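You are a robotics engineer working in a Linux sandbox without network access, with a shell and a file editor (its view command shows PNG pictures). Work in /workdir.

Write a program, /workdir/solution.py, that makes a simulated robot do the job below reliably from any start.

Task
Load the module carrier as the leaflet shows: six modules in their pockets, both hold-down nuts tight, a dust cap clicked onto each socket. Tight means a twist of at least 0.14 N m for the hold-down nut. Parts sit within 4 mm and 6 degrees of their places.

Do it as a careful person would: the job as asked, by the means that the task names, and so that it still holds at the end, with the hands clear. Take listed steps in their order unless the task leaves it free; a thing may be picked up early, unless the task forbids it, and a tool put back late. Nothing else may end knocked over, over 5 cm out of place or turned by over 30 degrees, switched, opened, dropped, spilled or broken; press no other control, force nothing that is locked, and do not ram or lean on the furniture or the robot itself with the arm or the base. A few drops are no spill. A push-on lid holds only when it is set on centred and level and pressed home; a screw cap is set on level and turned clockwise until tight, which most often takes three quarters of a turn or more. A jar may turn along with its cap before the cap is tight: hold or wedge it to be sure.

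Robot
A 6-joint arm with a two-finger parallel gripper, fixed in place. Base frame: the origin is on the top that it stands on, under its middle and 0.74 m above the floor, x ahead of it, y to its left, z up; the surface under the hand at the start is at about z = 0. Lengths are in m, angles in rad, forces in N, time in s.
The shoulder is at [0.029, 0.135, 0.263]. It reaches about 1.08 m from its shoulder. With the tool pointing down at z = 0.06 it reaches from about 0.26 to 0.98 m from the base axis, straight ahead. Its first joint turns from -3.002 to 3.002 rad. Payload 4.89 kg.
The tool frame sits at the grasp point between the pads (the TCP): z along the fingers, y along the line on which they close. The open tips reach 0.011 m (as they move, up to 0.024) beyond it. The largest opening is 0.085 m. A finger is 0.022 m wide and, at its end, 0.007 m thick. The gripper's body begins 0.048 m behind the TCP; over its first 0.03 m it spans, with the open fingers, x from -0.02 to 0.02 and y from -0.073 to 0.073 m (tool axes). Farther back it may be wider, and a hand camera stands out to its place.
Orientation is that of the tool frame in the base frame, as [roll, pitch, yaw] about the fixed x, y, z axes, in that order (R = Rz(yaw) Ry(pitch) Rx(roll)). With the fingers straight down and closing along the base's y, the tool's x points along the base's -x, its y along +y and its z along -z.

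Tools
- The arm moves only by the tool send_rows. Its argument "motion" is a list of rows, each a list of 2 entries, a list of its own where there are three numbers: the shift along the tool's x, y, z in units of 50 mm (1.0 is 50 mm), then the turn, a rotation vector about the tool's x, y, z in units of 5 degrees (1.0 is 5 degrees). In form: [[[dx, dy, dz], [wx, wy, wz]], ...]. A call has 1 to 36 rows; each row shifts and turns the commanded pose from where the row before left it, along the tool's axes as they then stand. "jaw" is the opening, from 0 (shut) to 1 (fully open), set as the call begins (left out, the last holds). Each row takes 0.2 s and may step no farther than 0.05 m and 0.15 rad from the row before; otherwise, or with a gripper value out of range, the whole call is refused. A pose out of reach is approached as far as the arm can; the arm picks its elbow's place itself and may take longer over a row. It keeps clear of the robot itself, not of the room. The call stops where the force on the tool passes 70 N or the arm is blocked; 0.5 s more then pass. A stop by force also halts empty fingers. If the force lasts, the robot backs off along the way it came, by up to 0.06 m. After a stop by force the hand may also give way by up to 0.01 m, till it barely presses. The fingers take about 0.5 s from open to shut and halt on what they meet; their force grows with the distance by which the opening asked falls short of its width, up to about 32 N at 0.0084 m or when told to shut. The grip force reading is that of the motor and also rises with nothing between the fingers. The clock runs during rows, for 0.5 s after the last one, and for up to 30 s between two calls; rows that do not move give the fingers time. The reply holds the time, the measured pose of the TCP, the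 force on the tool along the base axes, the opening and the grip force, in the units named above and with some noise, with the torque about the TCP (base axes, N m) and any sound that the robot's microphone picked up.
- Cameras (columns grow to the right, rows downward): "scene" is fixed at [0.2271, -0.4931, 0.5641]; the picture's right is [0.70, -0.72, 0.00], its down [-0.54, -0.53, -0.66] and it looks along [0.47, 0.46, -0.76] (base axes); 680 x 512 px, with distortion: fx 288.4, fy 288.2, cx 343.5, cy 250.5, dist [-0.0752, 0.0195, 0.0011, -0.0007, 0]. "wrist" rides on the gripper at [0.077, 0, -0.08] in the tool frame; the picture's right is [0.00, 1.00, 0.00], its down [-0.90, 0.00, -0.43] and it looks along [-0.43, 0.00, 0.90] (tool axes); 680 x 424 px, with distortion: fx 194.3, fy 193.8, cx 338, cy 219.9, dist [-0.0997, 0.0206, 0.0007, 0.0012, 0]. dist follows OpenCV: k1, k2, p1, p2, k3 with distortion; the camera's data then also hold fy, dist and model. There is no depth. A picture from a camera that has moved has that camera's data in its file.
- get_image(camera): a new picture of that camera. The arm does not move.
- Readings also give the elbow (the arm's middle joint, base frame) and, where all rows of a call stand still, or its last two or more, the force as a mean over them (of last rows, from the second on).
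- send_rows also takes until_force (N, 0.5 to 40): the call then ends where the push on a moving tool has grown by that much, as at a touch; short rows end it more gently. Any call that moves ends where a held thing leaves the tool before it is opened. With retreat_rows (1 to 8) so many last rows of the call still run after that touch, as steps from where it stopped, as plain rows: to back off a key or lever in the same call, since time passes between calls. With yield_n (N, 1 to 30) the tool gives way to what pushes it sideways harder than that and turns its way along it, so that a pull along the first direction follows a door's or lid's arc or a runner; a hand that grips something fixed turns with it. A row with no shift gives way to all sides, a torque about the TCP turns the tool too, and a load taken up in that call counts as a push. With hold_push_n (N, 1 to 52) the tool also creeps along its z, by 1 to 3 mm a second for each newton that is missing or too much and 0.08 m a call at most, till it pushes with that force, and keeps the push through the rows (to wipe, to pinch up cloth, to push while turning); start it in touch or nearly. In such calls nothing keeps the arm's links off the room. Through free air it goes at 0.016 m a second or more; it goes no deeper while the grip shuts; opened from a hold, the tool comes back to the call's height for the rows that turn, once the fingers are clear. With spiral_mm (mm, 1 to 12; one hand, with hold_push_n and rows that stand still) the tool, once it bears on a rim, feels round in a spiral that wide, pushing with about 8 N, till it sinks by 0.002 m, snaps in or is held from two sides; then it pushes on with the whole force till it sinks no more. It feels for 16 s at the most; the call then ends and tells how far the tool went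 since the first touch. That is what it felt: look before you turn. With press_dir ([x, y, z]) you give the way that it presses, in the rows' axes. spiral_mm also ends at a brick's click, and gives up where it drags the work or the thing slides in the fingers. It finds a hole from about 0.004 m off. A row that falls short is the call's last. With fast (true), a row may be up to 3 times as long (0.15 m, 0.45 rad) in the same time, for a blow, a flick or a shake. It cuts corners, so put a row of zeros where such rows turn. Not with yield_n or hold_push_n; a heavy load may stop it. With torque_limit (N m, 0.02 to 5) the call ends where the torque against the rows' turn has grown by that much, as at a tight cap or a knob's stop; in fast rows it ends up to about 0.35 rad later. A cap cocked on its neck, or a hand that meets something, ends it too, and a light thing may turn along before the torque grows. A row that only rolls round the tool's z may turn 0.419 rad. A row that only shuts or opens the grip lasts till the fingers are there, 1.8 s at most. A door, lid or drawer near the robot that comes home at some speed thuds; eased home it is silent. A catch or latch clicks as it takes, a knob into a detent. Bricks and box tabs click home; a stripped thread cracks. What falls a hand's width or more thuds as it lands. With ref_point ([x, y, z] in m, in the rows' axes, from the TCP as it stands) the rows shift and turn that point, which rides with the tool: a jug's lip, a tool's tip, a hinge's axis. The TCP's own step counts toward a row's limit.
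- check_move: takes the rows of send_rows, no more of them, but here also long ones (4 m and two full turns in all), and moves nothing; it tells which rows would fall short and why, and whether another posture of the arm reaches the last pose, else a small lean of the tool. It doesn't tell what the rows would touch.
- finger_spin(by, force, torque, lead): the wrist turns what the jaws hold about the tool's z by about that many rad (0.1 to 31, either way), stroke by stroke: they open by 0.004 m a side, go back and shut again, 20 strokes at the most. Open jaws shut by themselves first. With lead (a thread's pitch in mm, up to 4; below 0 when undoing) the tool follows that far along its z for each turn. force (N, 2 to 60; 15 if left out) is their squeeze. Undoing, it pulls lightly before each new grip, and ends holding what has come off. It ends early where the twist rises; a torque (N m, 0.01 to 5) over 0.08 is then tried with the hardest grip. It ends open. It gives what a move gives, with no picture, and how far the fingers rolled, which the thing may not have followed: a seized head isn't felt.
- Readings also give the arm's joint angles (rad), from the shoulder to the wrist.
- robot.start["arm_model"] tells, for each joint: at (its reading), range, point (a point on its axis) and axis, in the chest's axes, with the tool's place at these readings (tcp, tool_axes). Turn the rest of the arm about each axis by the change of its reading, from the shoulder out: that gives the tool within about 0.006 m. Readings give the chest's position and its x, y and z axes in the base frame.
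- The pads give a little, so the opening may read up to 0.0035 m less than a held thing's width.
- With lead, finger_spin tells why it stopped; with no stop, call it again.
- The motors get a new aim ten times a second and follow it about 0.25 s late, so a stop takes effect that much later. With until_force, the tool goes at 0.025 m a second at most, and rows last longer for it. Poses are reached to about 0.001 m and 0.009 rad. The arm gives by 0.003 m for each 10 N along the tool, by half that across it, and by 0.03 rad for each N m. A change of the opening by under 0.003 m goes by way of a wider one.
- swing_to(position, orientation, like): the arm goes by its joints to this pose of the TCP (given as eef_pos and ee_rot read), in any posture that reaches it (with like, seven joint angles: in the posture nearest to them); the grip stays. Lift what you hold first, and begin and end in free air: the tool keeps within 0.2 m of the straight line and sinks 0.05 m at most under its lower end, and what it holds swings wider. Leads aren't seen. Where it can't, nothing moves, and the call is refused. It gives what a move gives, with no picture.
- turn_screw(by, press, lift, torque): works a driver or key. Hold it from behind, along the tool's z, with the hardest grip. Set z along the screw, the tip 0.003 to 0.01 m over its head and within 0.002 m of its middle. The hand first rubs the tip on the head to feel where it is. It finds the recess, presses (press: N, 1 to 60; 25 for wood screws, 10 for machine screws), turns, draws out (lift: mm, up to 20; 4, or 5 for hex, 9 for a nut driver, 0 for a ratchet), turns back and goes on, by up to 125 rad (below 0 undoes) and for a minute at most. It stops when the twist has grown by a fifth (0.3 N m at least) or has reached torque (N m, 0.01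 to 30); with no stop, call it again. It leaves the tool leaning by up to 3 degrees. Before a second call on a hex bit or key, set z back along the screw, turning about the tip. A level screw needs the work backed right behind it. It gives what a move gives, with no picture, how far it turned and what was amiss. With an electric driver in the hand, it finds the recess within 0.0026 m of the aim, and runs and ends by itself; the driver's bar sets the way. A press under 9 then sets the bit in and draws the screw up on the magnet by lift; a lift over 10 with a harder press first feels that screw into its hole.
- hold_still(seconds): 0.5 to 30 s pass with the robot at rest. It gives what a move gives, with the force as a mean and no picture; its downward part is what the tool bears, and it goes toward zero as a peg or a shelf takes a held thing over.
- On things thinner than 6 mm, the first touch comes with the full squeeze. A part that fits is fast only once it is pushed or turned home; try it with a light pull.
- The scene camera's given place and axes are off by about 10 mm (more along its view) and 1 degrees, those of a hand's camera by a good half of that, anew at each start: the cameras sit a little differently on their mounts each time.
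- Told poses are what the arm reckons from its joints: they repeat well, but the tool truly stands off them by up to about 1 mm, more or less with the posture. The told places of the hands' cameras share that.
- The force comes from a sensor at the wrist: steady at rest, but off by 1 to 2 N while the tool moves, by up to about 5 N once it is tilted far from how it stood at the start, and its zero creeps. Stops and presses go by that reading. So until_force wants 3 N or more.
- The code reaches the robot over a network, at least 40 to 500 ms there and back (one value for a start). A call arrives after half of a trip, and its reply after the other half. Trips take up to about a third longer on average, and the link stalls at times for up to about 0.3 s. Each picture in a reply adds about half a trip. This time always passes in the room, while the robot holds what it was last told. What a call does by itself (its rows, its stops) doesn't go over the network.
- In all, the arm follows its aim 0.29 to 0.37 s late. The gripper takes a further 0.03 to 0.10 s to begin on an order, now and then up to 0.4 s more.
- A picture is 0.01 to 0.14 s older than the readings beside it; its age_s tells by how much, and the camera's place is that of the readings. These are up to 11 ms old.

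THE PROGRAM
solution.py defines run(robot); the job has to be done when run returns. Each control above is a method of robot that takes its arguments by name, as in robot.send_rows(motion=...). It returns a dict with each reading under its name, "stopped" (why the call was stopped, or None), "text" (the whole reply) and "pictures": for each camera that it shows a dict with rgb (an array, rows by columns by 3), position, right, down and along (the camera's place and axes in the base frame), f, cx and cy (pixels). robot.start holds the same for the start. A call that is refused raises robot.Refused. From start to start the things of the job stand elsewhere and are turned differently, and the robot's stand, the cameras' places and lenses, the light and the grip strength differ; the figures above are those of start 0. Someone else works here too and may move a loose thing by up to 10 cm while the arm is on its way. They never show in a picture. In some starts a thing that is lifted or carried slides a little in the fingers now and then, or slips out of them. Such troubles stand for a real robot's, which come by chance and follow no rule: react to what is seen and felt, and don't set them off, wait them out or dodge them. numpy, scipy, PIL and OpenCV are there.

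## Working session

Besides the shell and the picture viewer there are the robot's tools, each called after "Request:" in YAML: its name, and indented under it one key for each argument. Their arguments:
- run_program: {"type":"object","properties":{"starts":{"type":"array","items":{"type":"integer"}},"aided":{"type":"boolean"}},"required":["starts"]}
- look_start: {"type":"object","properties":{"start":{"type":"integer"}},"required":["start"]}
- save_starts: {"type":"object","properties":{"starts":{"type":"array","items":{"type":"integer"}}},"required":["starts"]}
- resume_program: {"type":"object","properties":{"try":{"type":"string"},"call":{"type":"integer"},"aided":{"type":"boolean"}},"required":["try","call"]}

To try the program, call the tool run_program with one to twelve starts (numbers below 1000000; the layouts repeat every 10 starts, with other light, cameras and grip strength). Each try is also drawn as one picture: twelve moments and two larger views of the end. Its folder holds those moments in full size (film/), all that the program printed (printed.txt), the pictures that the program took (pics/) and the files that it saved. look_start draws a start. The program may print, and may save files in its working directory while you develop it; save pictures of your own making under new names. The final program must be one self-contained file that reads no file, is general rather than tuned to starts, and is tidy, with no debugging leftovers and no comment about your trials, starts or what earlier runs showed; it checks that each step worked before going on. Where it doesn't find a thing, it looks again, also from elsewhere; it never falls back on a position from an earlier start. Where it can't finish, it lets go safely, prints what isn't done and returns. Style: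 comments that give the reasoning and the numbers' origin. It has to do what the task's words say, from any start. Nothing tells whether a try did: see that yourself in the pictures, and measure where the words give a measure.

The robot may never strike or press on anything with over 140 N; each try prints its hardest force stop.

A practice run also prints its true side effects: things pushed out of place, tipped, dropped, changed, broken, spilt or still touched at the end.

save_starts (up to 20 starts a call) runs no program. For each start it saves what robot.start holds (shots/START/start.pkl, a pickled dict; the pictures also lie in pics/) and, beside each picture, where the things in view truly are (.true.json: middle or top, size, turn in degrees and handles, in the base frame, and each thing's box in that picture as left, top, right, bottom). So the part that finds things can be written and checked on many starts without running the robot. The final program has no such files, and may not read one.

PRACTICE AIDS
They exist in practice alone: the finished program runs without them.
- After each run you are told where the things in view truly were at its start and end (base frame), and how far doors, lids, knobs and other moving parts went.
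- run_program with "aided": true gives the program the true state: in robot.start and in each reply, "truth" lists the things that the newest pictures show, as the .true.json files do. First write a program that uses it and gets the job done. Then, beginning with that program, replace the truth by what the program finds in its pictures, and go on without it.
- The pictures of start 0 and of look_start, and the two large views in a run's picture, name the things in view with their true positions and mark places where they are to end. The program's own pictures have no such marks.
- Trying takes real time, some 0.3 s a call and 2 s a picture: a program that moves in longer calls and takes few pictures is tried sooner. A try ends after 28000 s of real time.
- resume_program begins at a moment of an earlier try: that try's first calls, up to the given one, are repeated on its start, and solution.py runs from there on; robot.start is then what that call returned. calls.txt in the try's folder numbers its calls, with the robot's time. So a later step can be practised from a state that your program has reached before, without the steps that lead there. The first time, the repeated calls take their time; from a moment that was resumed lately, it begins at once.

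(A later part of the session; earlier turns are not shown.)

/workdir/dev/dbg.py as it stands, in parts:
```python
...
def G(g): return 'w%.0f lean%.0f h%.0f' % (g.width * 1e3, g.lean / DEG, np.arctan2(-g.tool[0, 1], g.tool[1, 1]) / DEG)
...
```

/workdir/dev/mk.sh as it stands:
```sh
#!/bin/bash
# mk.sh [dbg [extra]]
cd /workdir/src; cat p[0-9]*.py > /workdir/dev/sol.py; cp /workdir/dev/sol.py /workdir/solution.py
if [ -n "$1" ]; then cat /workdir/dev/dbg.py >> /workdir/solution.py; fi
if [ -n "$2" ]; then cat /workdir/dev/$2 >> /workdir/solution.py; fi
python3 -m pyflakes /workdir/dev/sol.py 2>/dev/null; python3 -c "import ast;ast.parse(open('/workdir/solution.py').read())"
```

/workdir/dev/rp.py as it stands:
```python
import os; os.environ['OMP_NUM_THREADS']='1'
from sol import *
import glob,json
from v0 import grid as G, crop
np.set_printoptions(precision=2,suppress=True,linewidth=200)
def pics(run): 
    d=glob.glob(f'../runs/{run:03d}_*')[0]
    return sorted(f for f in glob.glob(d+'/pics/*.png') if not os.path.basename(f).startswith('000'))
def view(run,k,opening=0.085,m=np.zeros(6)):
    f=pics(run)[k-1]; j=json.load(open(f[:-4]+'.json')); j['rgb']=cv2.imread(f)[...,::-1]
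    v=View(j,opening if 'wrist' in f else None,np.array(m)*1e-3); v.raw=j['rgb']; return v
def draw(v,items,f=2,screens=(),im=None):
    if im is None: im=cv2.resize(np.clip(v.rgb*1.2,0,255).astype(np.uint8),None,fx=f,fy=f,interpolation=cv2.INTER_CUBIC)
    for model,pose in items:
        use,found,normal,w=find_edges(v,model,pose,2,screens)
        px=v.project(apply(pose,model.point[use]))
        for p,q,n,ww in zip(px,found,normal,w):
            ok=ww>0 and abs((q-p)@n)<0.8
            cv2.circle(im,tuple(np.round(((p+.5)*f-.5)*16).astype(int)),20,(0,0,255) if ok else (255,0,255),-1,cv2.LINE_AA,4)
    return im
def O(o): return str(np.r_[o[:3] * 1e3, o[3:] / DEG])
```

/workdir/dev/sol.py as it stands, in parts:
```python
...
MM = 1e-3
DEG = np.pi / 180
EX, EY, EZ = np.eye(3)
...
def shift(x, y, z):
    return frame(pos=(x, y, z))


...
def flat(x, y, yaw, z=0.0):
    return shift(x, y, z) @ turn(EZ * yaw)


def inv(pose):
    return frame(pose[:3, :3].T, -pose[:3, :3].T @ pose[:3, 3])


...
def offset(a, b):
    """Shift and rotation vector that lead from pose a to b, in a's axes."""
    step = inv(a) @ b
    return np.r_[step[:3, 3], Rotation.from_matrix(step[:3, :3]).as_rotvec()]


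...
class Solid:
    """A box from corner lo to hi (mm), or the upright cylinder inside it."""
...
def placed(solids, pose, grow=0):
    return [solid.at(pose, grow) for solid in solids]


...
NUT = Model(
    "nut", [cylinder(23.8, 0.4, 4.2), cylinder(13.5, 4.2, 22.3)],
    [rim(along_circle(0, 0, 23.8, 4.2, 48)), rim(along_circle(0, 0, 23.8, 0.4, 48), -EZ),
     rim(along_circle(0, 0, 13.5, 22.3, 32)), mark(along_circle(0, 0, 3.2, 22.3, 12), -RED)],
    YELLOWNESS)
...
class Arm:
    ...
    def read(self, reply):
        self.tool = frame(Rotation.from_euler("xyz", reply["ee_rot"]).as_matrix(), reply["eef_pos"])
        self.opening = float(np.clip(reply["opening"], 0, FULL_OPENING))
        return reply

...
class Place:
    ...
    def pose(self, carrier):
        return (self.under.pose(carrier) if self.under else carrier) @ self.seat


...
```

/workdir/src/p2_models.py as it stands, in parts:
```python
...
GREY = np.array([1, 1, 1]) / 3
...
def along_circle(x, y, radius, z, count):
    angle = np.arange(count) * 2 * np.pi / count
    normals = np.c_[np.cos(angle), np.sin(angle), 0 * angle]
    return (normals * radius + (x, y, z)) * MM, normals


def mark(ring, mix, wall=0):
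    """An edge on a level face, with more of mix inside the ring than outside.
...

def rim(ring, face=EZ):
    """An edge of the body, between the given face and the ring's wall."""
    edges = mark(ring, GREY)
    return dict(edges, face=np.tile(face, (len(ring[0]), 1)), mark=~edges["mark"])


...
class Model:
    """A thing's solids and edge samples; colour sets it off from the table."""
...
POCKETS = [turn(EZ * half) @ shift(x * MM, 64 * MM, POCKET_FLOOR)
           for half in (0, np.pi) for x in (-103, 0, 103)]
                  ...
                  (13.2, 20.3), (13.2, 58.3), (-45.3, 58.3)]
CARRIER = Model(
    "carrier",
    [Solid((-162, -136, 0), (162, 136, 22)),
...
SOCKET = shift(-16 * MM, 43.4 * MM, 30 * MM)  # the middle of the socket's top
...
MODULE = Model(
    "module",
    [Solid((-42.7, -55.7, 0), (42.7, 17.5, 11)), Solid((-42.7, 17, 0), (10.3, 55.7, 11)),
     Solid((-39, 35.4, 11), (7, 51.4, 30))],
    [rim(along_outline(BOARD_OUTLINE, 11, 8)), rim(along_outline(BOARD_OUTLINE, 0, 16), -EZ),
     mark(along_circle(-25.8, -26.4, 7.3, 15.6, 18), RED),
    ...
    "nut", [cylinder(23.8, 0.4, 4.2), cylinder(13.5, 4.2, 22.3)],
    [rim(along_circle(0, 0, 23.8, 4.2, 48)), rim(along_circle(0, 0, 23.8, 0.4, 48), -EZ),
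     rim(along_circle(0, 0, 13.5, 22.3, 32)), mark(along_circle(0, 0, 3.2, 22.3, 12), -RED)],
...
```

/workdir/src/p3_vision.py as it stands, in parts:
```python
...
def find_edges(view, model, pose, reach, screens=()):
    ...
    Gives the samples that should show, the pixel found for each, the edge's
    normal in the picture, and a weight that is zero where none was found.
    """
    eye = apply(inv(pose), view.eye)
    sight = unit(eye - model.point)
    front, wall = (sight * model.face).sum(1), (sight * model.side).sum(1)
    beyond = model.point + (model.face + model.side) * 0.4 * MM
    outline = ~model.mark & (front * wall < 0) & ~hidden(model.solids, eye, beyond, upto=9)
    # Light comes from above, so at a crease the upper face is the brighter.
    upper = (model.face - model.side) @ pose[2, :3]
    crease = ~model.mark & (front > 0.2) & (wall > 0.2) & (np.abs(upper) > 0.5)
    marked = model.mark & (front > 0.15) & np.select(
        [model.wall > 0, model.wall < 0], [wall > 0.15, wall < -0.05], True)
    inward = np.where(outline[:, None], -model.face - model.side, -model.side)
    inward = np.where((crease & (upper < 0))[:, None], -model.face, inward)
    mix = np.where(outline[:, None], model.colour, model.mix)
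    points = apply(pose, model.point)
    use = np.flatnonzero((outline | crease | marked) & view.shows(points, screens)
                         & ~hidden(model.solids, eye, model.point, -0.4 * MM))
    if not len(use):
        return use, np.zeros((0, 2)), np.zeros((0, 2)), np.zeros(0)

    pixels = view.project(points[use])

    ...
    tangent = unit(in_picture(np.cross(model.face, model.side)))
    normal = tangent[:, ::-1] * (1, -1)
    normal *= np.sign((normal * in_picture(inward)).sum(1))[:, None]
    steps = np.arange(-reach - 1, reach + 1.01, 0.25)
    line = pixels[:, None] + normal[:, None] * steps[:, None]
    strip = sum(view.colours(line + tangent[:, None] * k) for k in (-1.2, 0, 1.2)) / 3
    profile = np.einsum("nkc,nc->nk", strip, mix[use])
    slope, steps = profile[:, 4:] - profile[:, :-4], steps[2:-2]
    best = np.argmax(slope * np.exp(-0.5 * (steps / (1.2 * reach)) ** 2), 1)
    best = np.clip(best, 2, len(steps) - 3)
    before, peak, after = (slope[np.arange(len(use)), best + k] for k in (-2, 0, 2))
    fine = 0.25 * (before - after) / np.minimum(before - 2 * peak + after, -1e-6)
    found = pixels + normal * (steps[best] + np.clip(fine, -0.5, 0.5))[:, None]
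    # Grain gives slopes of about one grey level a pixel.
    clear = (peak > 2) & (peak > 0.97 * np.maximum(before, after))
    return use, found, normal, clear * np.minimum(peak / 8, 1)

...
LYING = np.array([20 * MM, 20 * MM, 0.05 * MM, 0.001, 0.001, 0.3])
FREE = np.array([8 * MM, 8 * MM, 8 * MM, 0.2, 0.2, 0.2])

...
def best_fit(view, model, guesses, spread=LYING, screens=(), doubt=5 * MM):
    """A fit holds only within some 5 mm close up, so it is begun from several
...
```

```bash
cd /workdir && python3 - <<'E'
import re
s=open('src/p3_vision.py').read()
s=s.replace('''    # Light comes from above, so at a crease the upper face is the brighter.
    upper = (model.face - model.side) @ pose[2, :3]
    crease = ~model.mark & (front > 0.2) & (wall > 0.2) & (np.abs(upper) > 0.5)
''','''    crease = ~model.mark & (front > 0.2) & (wall > 0.2)
''')
s=s.replace('''    inward = np.where((crease & (upper < 0))[:, None], -model.face, inward)
''','')
s=s.replace('''    best = np.argmax(slope''','''    # Which face of a crease is the brighter depends on the hand's shadow.
    slope = np.where(crease[use, None], np.abs(slope), slope)
    best = np.argmax(slope''')
s=s.replace('''FREE = np.array(''','''RESTING = np.array([20 * MM, 20 * MM, 1 * MM, 0.003, 0.003, 0.3])  # large things show the arm's own error
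SLID = np.array([0.3 * MM, 0.3 * MM, 8 * MM, 0.003, 0.003, 0.003])
FREE = np.array(''')
open('src/p3_vision.py','w').write(s)
E
cp dev/sol.py dev/sol_old.py; dev/mk.sh; cd dev; cat > t11.py <<'E'
from rp import *
import sol, sol_old
m=[-6.4,-2.7,-2.3,-6.2,6.8,3.0]
SL=sol.SLID
for S in (sol_old,sol):
    v=view(8,45,0.0264,m)
    p,s=S.best_fit(v,S.NUT,[shift(0.5938,-0.3007,0)]); print(p[:3,3],s)
    H=inv(v.tool)@p
    ims=[]
    for k in range(46,51):
        v=view(8,k,0.0264,m); p=v.tool@H
        out=[]
        pin=np.abs(H[1,:3]).round()
        for sp in (SL,np.r_[np.where(pin, 0.5 * MM, 8 * MM), .003,.003,.003],np.r_[np.where(pin, 0.5 * MM, 8 * MM), np.where(pin, 0.2, 0.01)]):
            for dz in (0,-4):
                q,s=S.best_fit(v,S.NUT,[shift(0,0,dz*MM)@p],sp); out.append(O(offset(p,q)[[0,1,2,3,4,5]])+'%.2f'%s)
        print(k,*out[:4],'\n   ',*out[4:])
        q,s=S.best_fit(v,S.NUT,[p],SL)
        ims.append(draw(v,[(NUT,q)],4)[700:1300,1050:1650])
G(ims,3,'/workdir/pics/a.png')
E
python3 t11.py
```

```text
[ 0.59 -0.3   0.  ] 0.8260869565217391
46 [0.15 0.31 0.25 0.   0.01 0.  ]0.62 [ 0.14  0.29  0.18  0.01  0.02 -0.  ]0.62 [ 0.15  0.67  0.71  0.02  0.01 -0.  ]0.60 [0.14 0.65 0.67 0.02 0.01 0.  ]0.60 
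    [ 0.11  0.78  0.48  1.2   0.02 -0.  ]0.62 [  0.     0.29   3.   -12.95  -0.15   0.  ]0.68
47 [ 0.07  0.11  0.04 -0.   -0.    0.  ]0.72 [ 0.06 -0.53 -0.72 -0.01 -0.   -0.  ]0.72 [ 0.07  0.31  0.31  0.   -0.    0.  ]0.72 [ 0.08  0.37  0.37  0.   -0.   -0.  ]0.71 
    [ 0.08  0.26  0.2   0.12 -0.05  0.  ]0.74 [ 0.06  0.33  0.26  0.18 -0.02 -0.  ]0.74
48 [0.06 0.26 0.16 0.01 0.   0.  ]0.66 [0.04 0.26 0.18 0.01 0.   0.  ]0.66 [ 0.05  0.66  0.63  0.02 -0.   -0.  ]0.68 [ 0.06  0.66  0.62  0.02 -0.   -0.  ]0.68 
    [ 0.04  0.88  0.56  1.18 -0.05  0.  ]0.68 [ -0.07   0.32   3.3  -13.9   -0.18   0.  ]0.74
49 [ 0.06  0.13  0.05 -0.01 -0.01 -0.  ]0.74 [ 0.05 -0.58 -0.81 -0.02 -0.01 -0.  ]0.71 [ 0.04  0.4   0.34 -0.   -0.    0.  ]0.74 [ 0.06  0.35  0.29 -0.   -0.   -0.  ]0.74 
    [ 0.06  0.32  0.29 -0.1  -0.02 -0.  ]0.74 [ 0.07  0.29  0.28 -0.14 -0.03  0.  ]0.74
50 [0.09 0.29 0.05 0.   0.01 0.  ]0.60 [0.11 0.3  0.04 0.   0.01 0.  ]0.62 [0.08 0.75 0.61 0.01 0.01 0.  ]0.63 [ 0.12  0.77  0.6   0.01  0.01 -0.  ]0.63 
    [  0.03   0.46   3.08 -12.66  -0.03   0.  ]0.68 [  0.03   0.51   3.3  -13.12  -0.06  -0.  ]0.76
[ 0.59 -0.3  -0.  ] 0.7205882352941176
46 [ 0.1   0.25  0.27  0.04 -0.   -0.  ]0.69 [ 0.07  0.27  0.28  0.05 -0.    0.  ]0.69 [0.13 0.67 0.79 0.05 0.   0.  ]0.68 [0.13 0.71 0.87 0.05 0.   0.  ]0.68 
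    [ 0.06  0.85  0.44  1.72 -0.13  0.  ]0.72 [ 0.06  0.91  0.5   1.76 -0.08 -0.  ]0.74
47 [ 0.03  0.11  0.06  0.   -0.01  0.  ]0.74 [ 0.03 -0.54 -0.72 -0.01 -0.01  0.  ]0.74 [ 0.01  0.28  0.28  0.01 -0.01  0.  ]0.75 [ 0.02  0.29  0.26  0.01 -0.01  0.  ]0.75 
    [ 0.02  0.34  0.25  0.31 -0.07  0.  ]0.75 [ 0.02  0.29  0.13  0.51 -0.12  0.  ]0.76
48 [-0.01  0.19  0.19  0.05 -0.01 -0.  ]0.69 [ 0.01  0.23  0.22  0.04 -0.01  0.  ]0.71 [-0.    0.58  0.64  0.05 -0.01 -0.  ]0.71 [-0.01  0.59  0.62  0.05 -0.01  0.  ]0.72 
    [ 0.    0.91  0.52  1.63 -0.1  -0.  ]0.75 [ 0.03  0.86  0.46  1.61 -0.14  0.  ]0.77
49 [ 0.02  0.12  0.03 -0.   -0.01  0.  ]0.75 [ 0.01 -0.55 -0.75 -0.01 -0.01 -0.  ]0.72 [-0.01  0.32  0.26  0.01 -0.01  0.  ]0.74 [-0.01  0.34  0.31  0.01 -0.01  0.  ]0.75 
    [-0.01  0.38  0.27  0.25 -0.08 -0.  ]0.75 [-0.02  0.41  0.25  0.33 -0.08 -0.  ]0.75
50 [ 0.03  0.25  0.15  0.04 -0.   -0.  ]0.69 [0.06 0.25 0.11 0.04 0.   0.  ]0.68 [ 0.03  0.73  0.7   0.04 -0.   -0.  ]0.69 [-0.01  0.75  0.71  0.05 -0.    0.  ]0.71 
    [-0.    0.98  0.46  1.69 -0.09  0.  ]0.75 [-0.    1.01  0.45  1.78 -0.09  0.  ]0.75
```

View /workdir/pics/a.png

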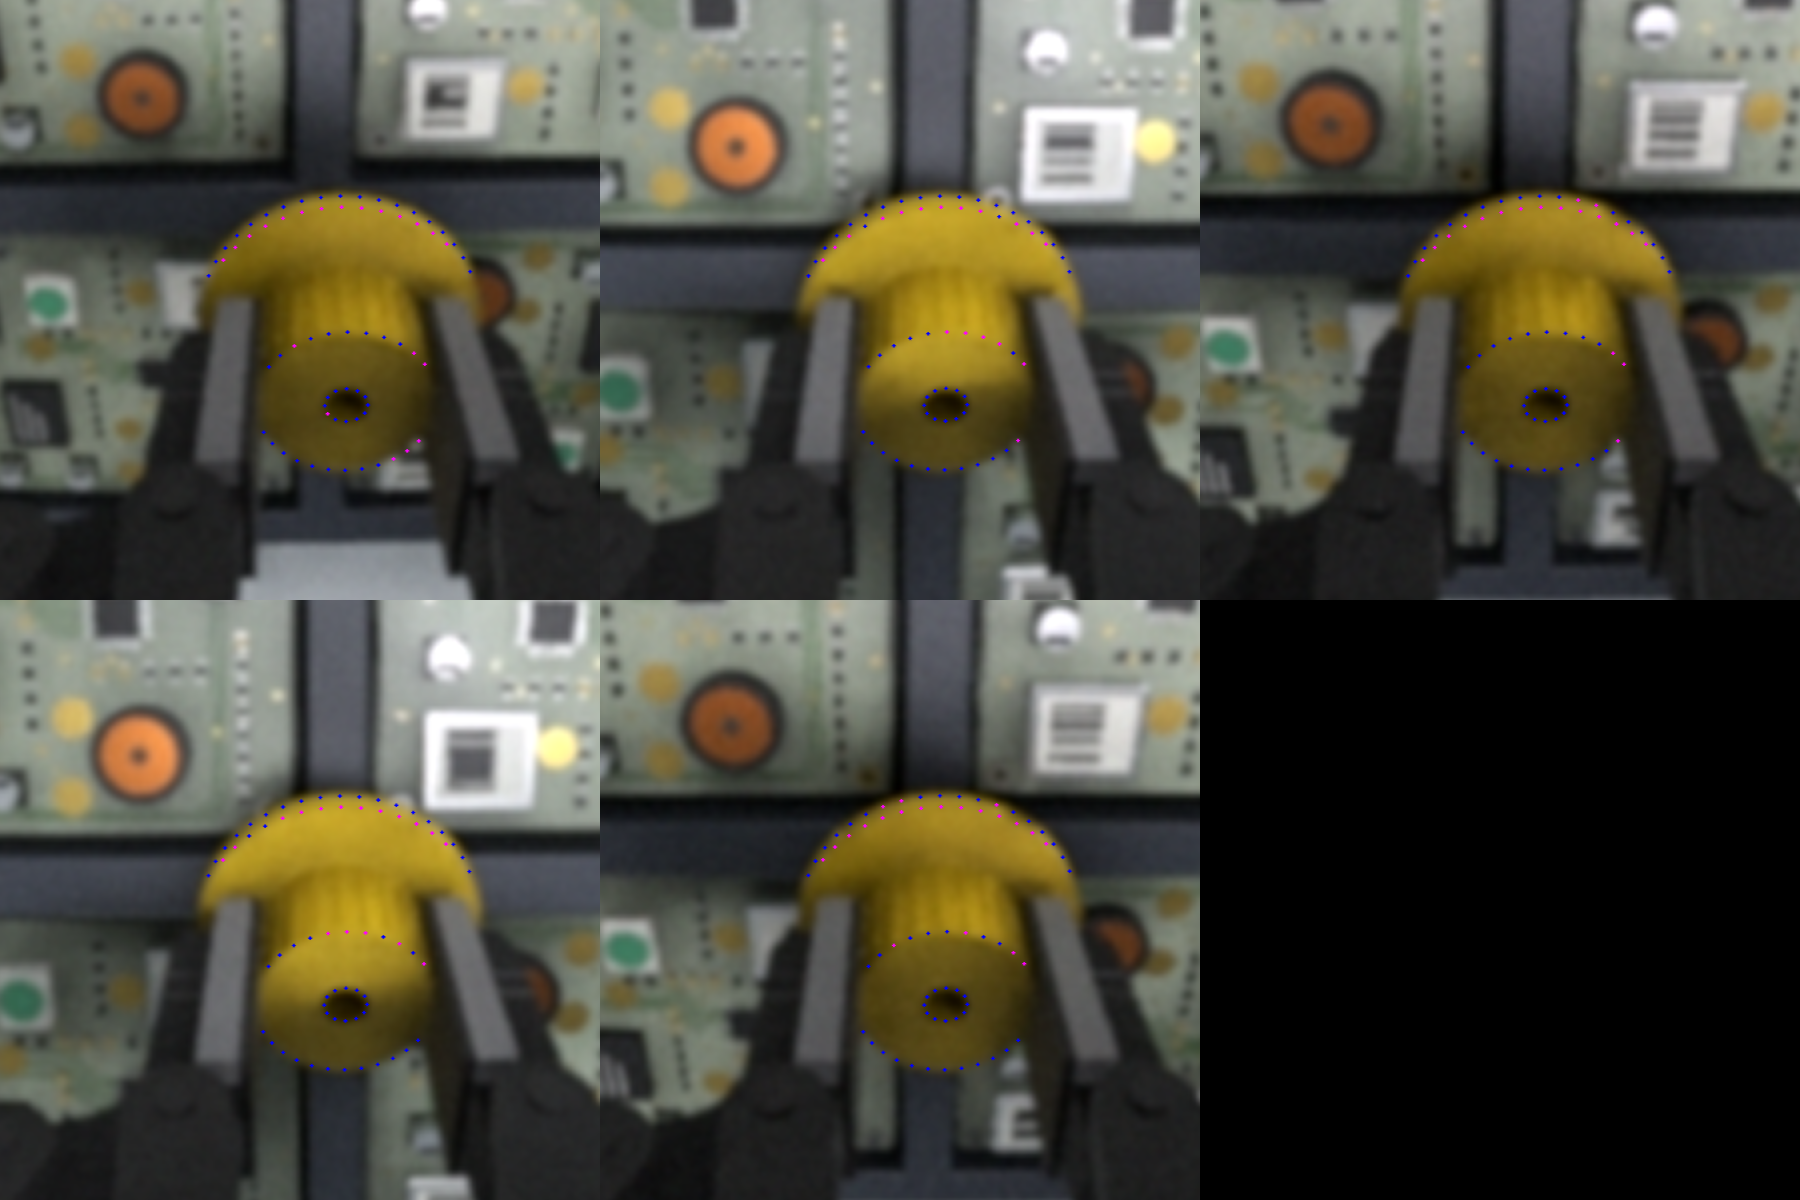

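```bash
cd /workdir && python3 - <<'E'
s=open('src/p3_vision.py').read()
s=s.replace("crease = ~model.mark & (front > 0.2) & (wall > 0.2)\n","crease = ~model.mark & (front > 0.2) & (wall > 0.2) & (model.wall == 0)\n")
open('src/p3_vision.py','w').write(s)

s=open('src/p2_models.py').read()
s=s.replace('''def rim(ring, face=EZ):
    """An edge of the body, between the given face and the ring's wall."""
    edges = mark(ring, GREY)
''','''def rim(ring, face=EZ, wall=0):
    """An edge of the body, between the given face and the ring's wall."""
    edges = mark(ring, GREY, wall)
''')
s=s.replace("[rim(along_circle(0, 0, 23.8, 4.2, 48)), rim(","[rim(along_circle(0, 0, 23.8, 4.2, 48), wall=-1), rim(")
s=s.replace('''CARRIER = Model(
    "carrier",''','''POCKET_WALLS = [Solid((*lo, 0), (*hi, 16)) for lo, hi in [
    ((-55, -68), (55, -58.3)), ((-55, 58.3), (55, 68)), ((-55, -68), (-45.3, 68)),
    ((45.3, -68), (55, 68)), ((13.2, 20.3), (55, 68))]]
CARRIER = Model(
    "carrier",''')
open('src/p2_models.py','w').write(s)
E
dev/mk.sh; cd dev; cat > t12.py <<'E'
from rp import *
m=[-6.4,-2.7,-2.3,-6.2,6.8,3.0]
C0=flat(0.5533,-0.0351,-45.1*DEG)
ims=[]
for n,k in enumerate((16,21,26,31,36,43)):
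    v=view(8,k,0.058,m)
    sc=sum([placed(MODULE.solids,C0@p) for p in POCKETS[:n+1]],[])
    C,s=best_fit(v,CARRIER,[C0],RESTING,sc); P=C@POCKETS[n]
    out=[]
    for w in ([],placed(POCKET_WALLS,P)):
        for sp in (RESTING,FREE):
            q,s=best_fit(v,MODULE,[P],sp,w); out.append(O(offset(P,q))+'%.2f'%s)
    print(k,*out)
    q,s=best_fit(v,MODULE,[P],RESTING,w)
    ims.append(draw(v,[(MODULE,q)],4,w)[200:1000,1000:1700])
G(ims,3,'/workdir/pics/a.png')
E
python3 t12.py
```

```text
16 [-0.2   0.6  -0.82 -0.04 -0.03 -0.48]0.75 [-0.18 -0.1  -0.12 -2.61  0.11 -0.38]0.80 [-0.2   0.6  -0.82 -0.04 -0.03 -0.48]0.75 [-0.18 -0.1  -0.12 -2.61  0.11 -0.38]0.80
21 [ 0.55  0.72 -0.86 -0.04 -0.03 -0.16]0.70 [ 1.04 -0.04  0.16 -2.46 -1.41 -0.33]0.74 [ 0.55  0.72 -0.86 -0.04 -0.03 -0.16]0.70 [ 1.04 -0.04  0.16 -2.46 -1.41 -0.33]0.74
26 [ 0.37  0.62 -0.49 -0.04 -0.02 -0.13]0.82 [ 0.36 -0.12  0.11 -2.92  0.04 -0.13]0.85 [ 0.37  0.62 -0.49 -0.04 -0.02 -0.13]0.82 [ 0.36 -0.12  0.11 -2.92  0.04 -0.13]0.85
31 [ 0.16 -0.11 -0.17 -0.03 -0.02 -0.25]0.76 [ 0.25 -0.66  0.57 -2.01 -0.29 -0.16]0.79 [ 0.16 -0.11 -0.17 -0.03 -0.02 -0.25]0.76 [ 0.25 -0.66  0.57 -2.01 -0.29 -0.16]0.79
36 [-1.    0.03 -0.29 -0.04 -0.01 -0.34]0.76 [-1.21 -0.55  0.3  -2.63  0.9  -0.04]0.79 [-1.    0.03 -0.29 -0.04 -0.01 -0.34]0.76 [-1.21 -0.55  0.3  -2.63  0.9  -0.04]0.79
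43 [ 0.5   0.5  -1.52 -0.08 -0.06  0.13]0.63 [ 0.63  0.29 -1.32 -0.3  -0.62 -0.07]0.65 [ 0.49  0.06 -1.21 -0.09 -0.06 -0.04]0.67 [ 0.61 -0.31 -0.85 -0.52 -0.51 -0.14]0.66
```

View /workdir/pics/a.png

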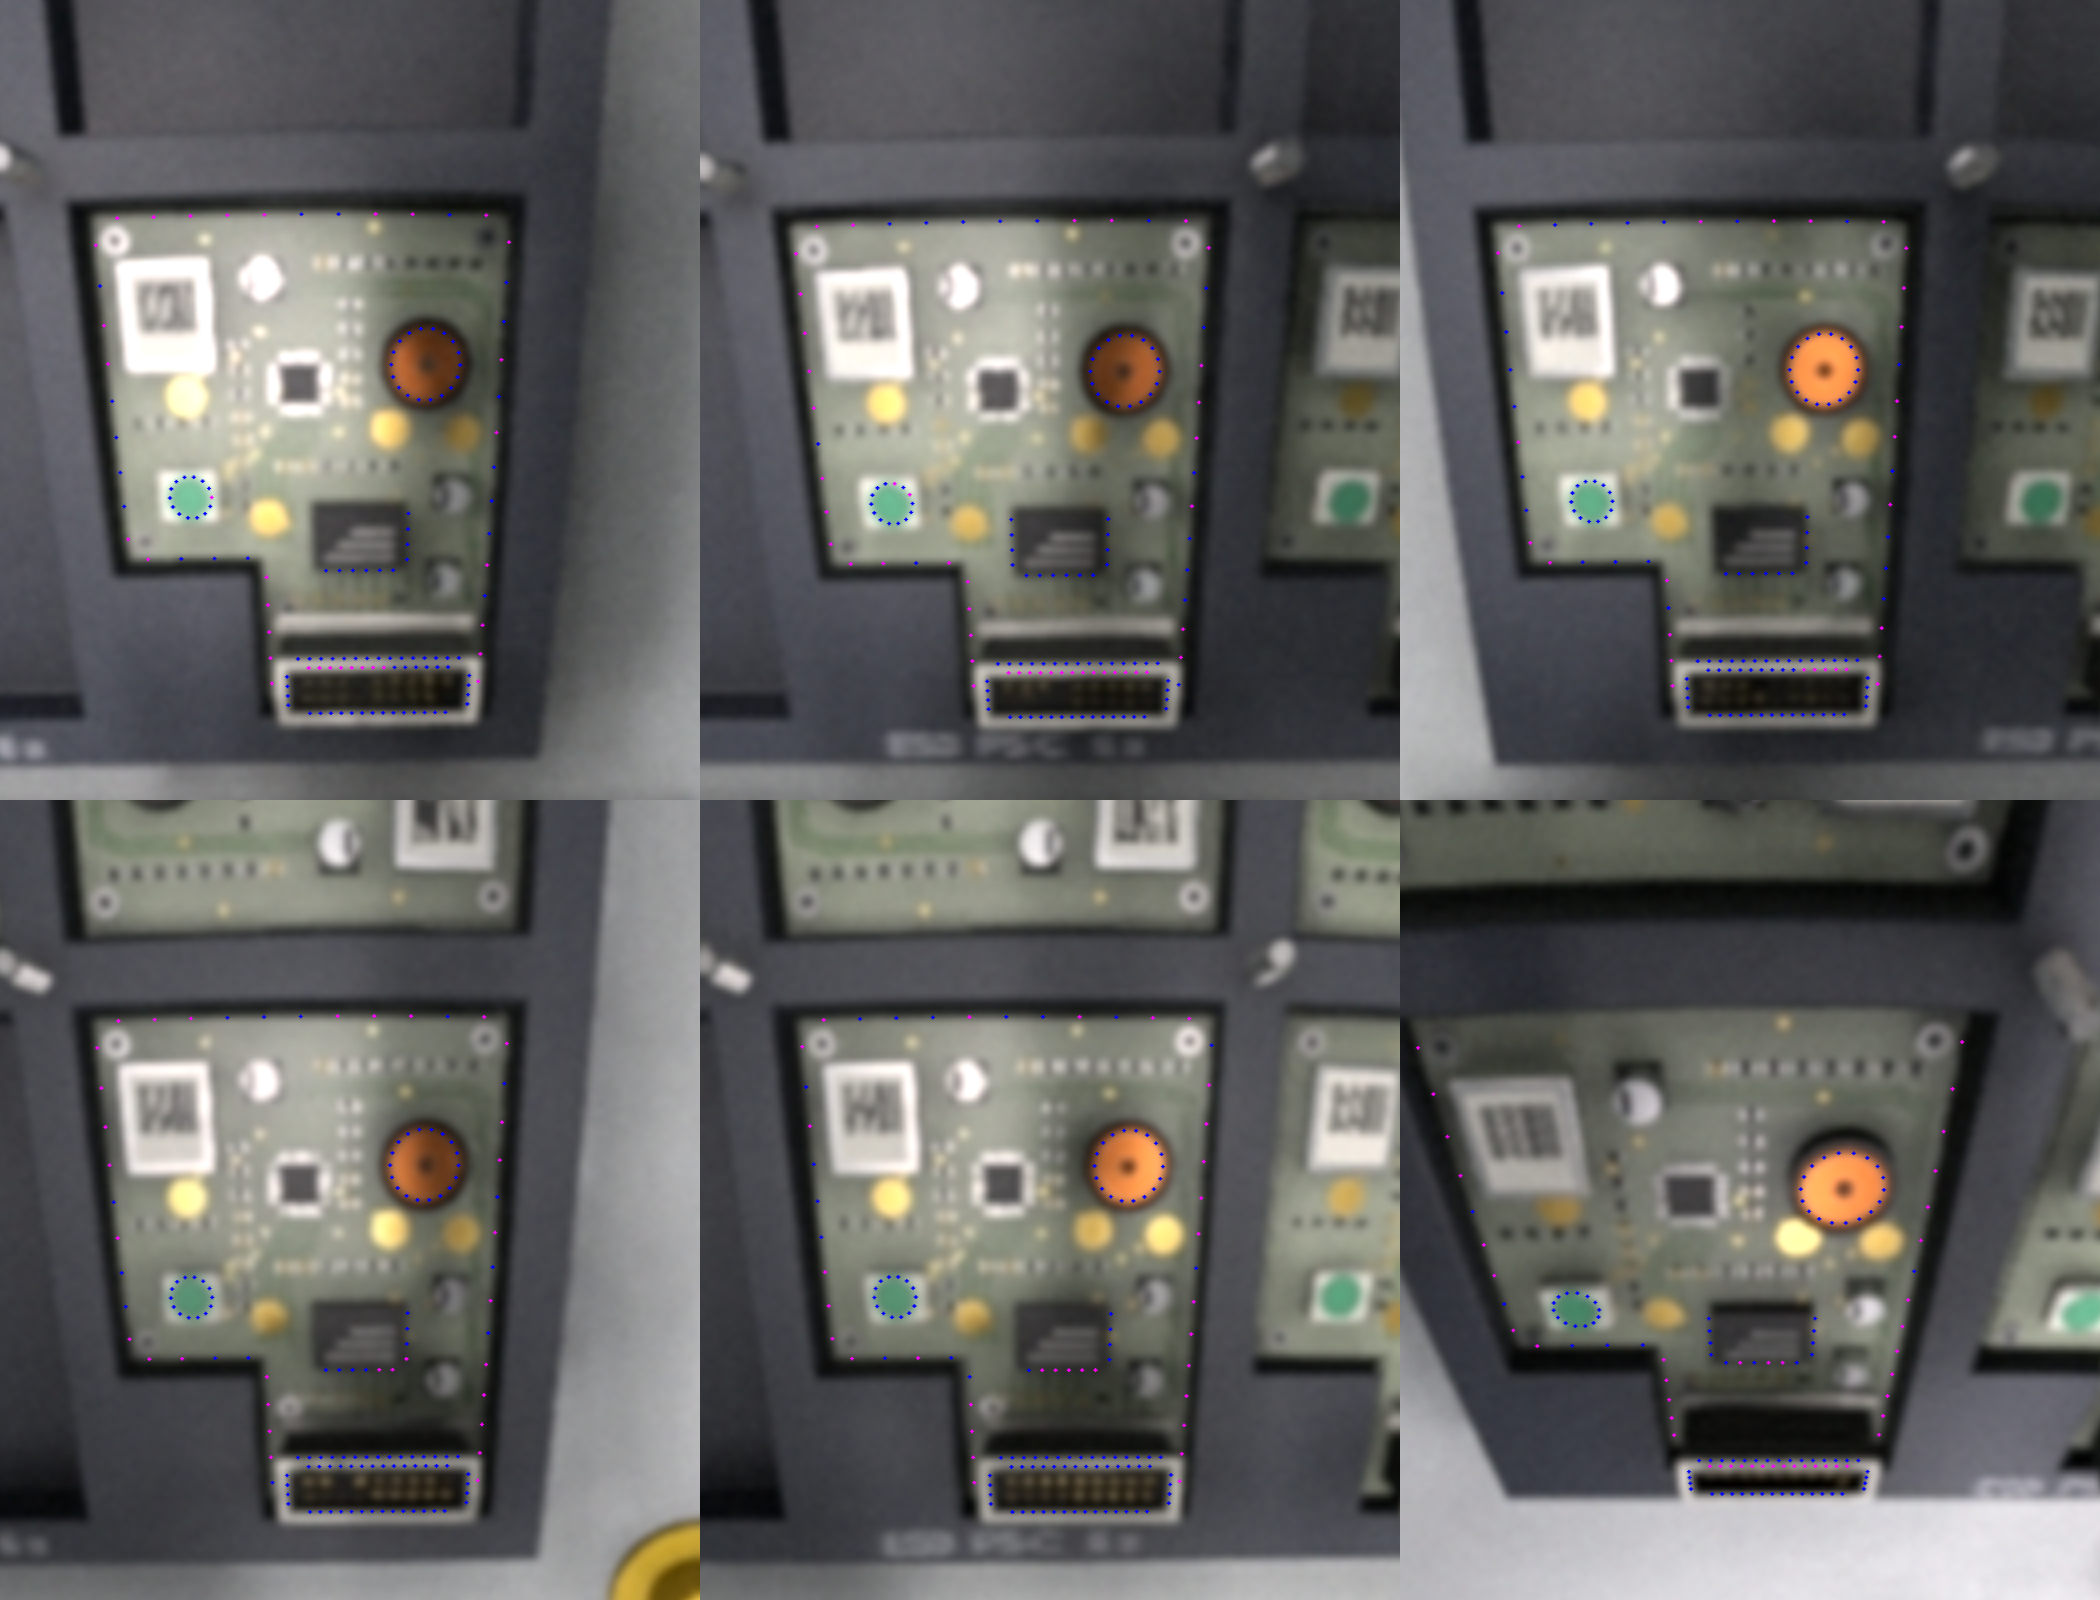

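```bash
cd /workdir/dev; cat > t12.py <<'E'
from rp import *
import copy
M2=copy.copy(MODULE); M2.colour=GREY
m=[-6.4,-2.7,-2.3,-6.2,6.8,3.0]
C0=flat(0.5533,-0.0351,-45.1*DEG)
for n,k in list(enumerate((16,21,26,31,36,43)))+[(n,k) for k in (46,47) for n in (0,1,2,3,4,5)]:
    v=view(8,k,0.058 if k<46 else .0264,m)
    sc=sum([placed(MODULE.solids,C0@p) for p in POCKETS[:n+1 if k<46 else 6]],[])
    C,s=best_fit(v,CARRIER,[C0],RESTING,sc); P=C@POCKETS[n]
    out=[]
    w=placed(POCKET_WALLS,P)
    for M in (MODULE,M2):
        for sp in (RESTING,FREE):
            q,s=best_fit(v,M,[P],sp,w); out.append(O(offset(P@SOCKET,q@SOCKET))+'%.2f'%s)
    print(k,n,*out)
E
python3 t12.py
```

```text
16 0 [ 0.15  0.75 -0.86 -0.04 -0.03 -0.48]0.75 [ 0.17  1.33 -2.1  -2.61  0.11 -0.38]0.80 [ 0.13  0.53 -0.36 -0.04 -0.04 -0.39]0.94 [ 0.07  1.   -1.44 -1.3  -0.41 -0.46]0.92
21 1 [ 0.66  0.79 -0.9  -0.04 -0.03 -0.16]0.70 [ 0.58  1.3  -2.13 -2.46 -1.41 -0.33]0.74 [ 0.65  0.66 -0.41 -0.05 -0.05 -0.11]0.92 [ 0.54  1.14 -1.79 -1.45 -0.89 -0.25]0.85
26 2 [ 0.46  0.68 -0.53 -0.04 -0.02 -0.13]0.82 [ 0.49  1.38 -2.13 -2.92  0.04 -0.13]0.85 [ 0.47  0.52 -0.09 -0.04 -0.05 -0.06]0.99 [ 0.34  0.96 -1.21 -1.24 -0.69 -0.18]0.96
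31 3 [ 0.34 -0.02 -0.2  -0.03 -0.02 -0.25]0.76 [ 0.22  0.41 -1.05 -2.01 -0.29 -0.16]0.79 [ 0.26 -0.05  0.01 -0.02 -0.01 -0.21]0.97 [ 0.17  0.19 -0.54 -0.76 -0.12 -0.15]0.96
36 4 [-0.75  0.14 -0.32 -0.04 -0.01 -0.34]0.76 [-0.72  0.8  -1.47 -2.63  0.9  -0.04]0.79 [-0.74  0.12 -0.19 -0.04 -0.03 -0.31]0.92 [-0.82  0.5  -1.05 -1.07 -0.14 -0.26]0.92
43 5 [ 0.49  0.12 -1.29 -0.09 -0.06 -0.04]0.67 [ 0.45 -0.01 -1.39 -0.52 -0.51 -0.14]0.66 [ 0.39 -0.06 -1.09 -0.1  -0.06  0.02]0.84 [ 0.38  0.07 -1.34 -0.29 -0.4  -0.13]0.84
46 0 [-0.8   0.03 -0.33  0.    0.    0.59]0.67 [-0.93  2.49 -3.66  1.3  -2.95 -2.14]0.64 [-0.19  0.63 -0.87 -0.05 -0.   -0.5 ]0.76 [-0.85  2.02 -2.85  0.13 -1.   -1.36]0.68
46 1 [ 0.12  0.84 -0.76 -0.04 -0.02  0.18]0.73 [ 0.15  0.91 -0.89 -0.52 -0.27  0.15]0.73 [ 0.24  0.75 -0.62 -0.06 -0.02  0.1 ]0.88 [ 0.22  0.85 -0.85 -0.49 -0.19  0.08]0.89
46 2 [-0.04  0.73 -0.64 -0.03  0.01 -0.16]0.93 [-0.05  0.74 -0.66 -0.4   0.21 -0.22]0.93 [-0.1   0.62 -0.49 -0.06  0.01 -0.15]1.00 [-0.1   0.69 -0.6  -0.94  0.26 -0.37]0.99
46 3 [ 0.68 -0.26 -0.09  0.    0.    0.05]0.77 [ 0.64  0.16  0.14  1.48  0.7  -0.21]0.77 [ 0.27 -0.07 -0.93 -0.    0.01  0.27]0.97 [-0.01  0.13 -0.65  0.03  2.35  0.91]0.97
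46 4 [-0.85  0.15 -0.22 -0.04  0.01 -0.33]0.74 [-0.95 -0.02  0.01 -1.23  0.63 -0.11]0.77 [-0.81  0.27 -0.39 -0.01  0.01 -0.24]0.96 [-0.8   0.3  -0.43 -0.03  0.11 -0.21]0.96
46 5 [-0.34 -0.51 -0.03  0.   -0.    0.02]0.61 [-0.28 -0.5  -0.06  0.15 -0.09  0.06]0.61 [-0.27 -0.56  0.05 -0.02 -0.04  0.13]0.71 [-0.17 -0.54  0.01 -0.13 -0.62 -0.29]0.72
47 0 [-0.07  0.47 -0.59 -0.02 -0.   -0.13]0.72 [ 0.05  0.15  0.22 -3.5   3.01  0.96]0.70 [-0.14  0.   -0.06 -0.03  0.01 -0.  ]0.82 [ 0.29  0.5  -0.61 -0.94 -0.04 -0.21]0.78
47 1 [ 0.45  0.75 -0.6  -0.05 -0.03  0.09]0.72 [ 0.49  0.83 -0.76 -0.81  0.    0.1 ]0.71 [ 0.51  0.62 -0.42 -0.08 -0.01  0.03]0.96 [ 0.52  0.8  -0.7  -0.68  0.06  0.05]0.97
47 2 [ 0.24  0.57 -0.52 -0.01 -0.02 -0.34]0.88 [ 0.3   0.66 -0.67  0.03 -0.23 -0.34]0.86 [ 0.19  0.53 -0.47 -0.04 -0.02 -0.34]0.90 [ 0.1   0.49 -0.42 -0.68 -0.13 -0.65]0.96
47 3 [ 0.84 -0.21  0.12  0.    0.   -0.11]0.90 [ 0.83 -0.36  0.4  -0.21  0.72  0.16]0.88 [ 0.91 -0.26  0.19 -0.    0.01 -0.21]0.95 [ 0.04  0.24 -0.17 -0.04  2.04  0.43]0.98
47 4 [-0.75  0.18 -0.22 -0.03 -0.01 -0.33]0.73 [-0.76  0.19 -0.25 -0.33 -0.08 -0.32]0.74 [-0.7   0.19 -0.23 -0.01 -0.01 -0.36]0.95 [-0.71  0.22 -0.26  0.01 -0.03 -0.37]0.95
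47 5 [ 0.12 -0.21 -0.21 -0.02 -0.   -0.23]0.71 [ 0.85  0.19 -0.63 -1.1  -2.59 -2.12]0.83 [ 0.32  0.26 -0.74 -0.01  0.01  0.21]0.75 [-0.1  -0.05 -0.39 -0.53  1.71  1.24]0.85
```

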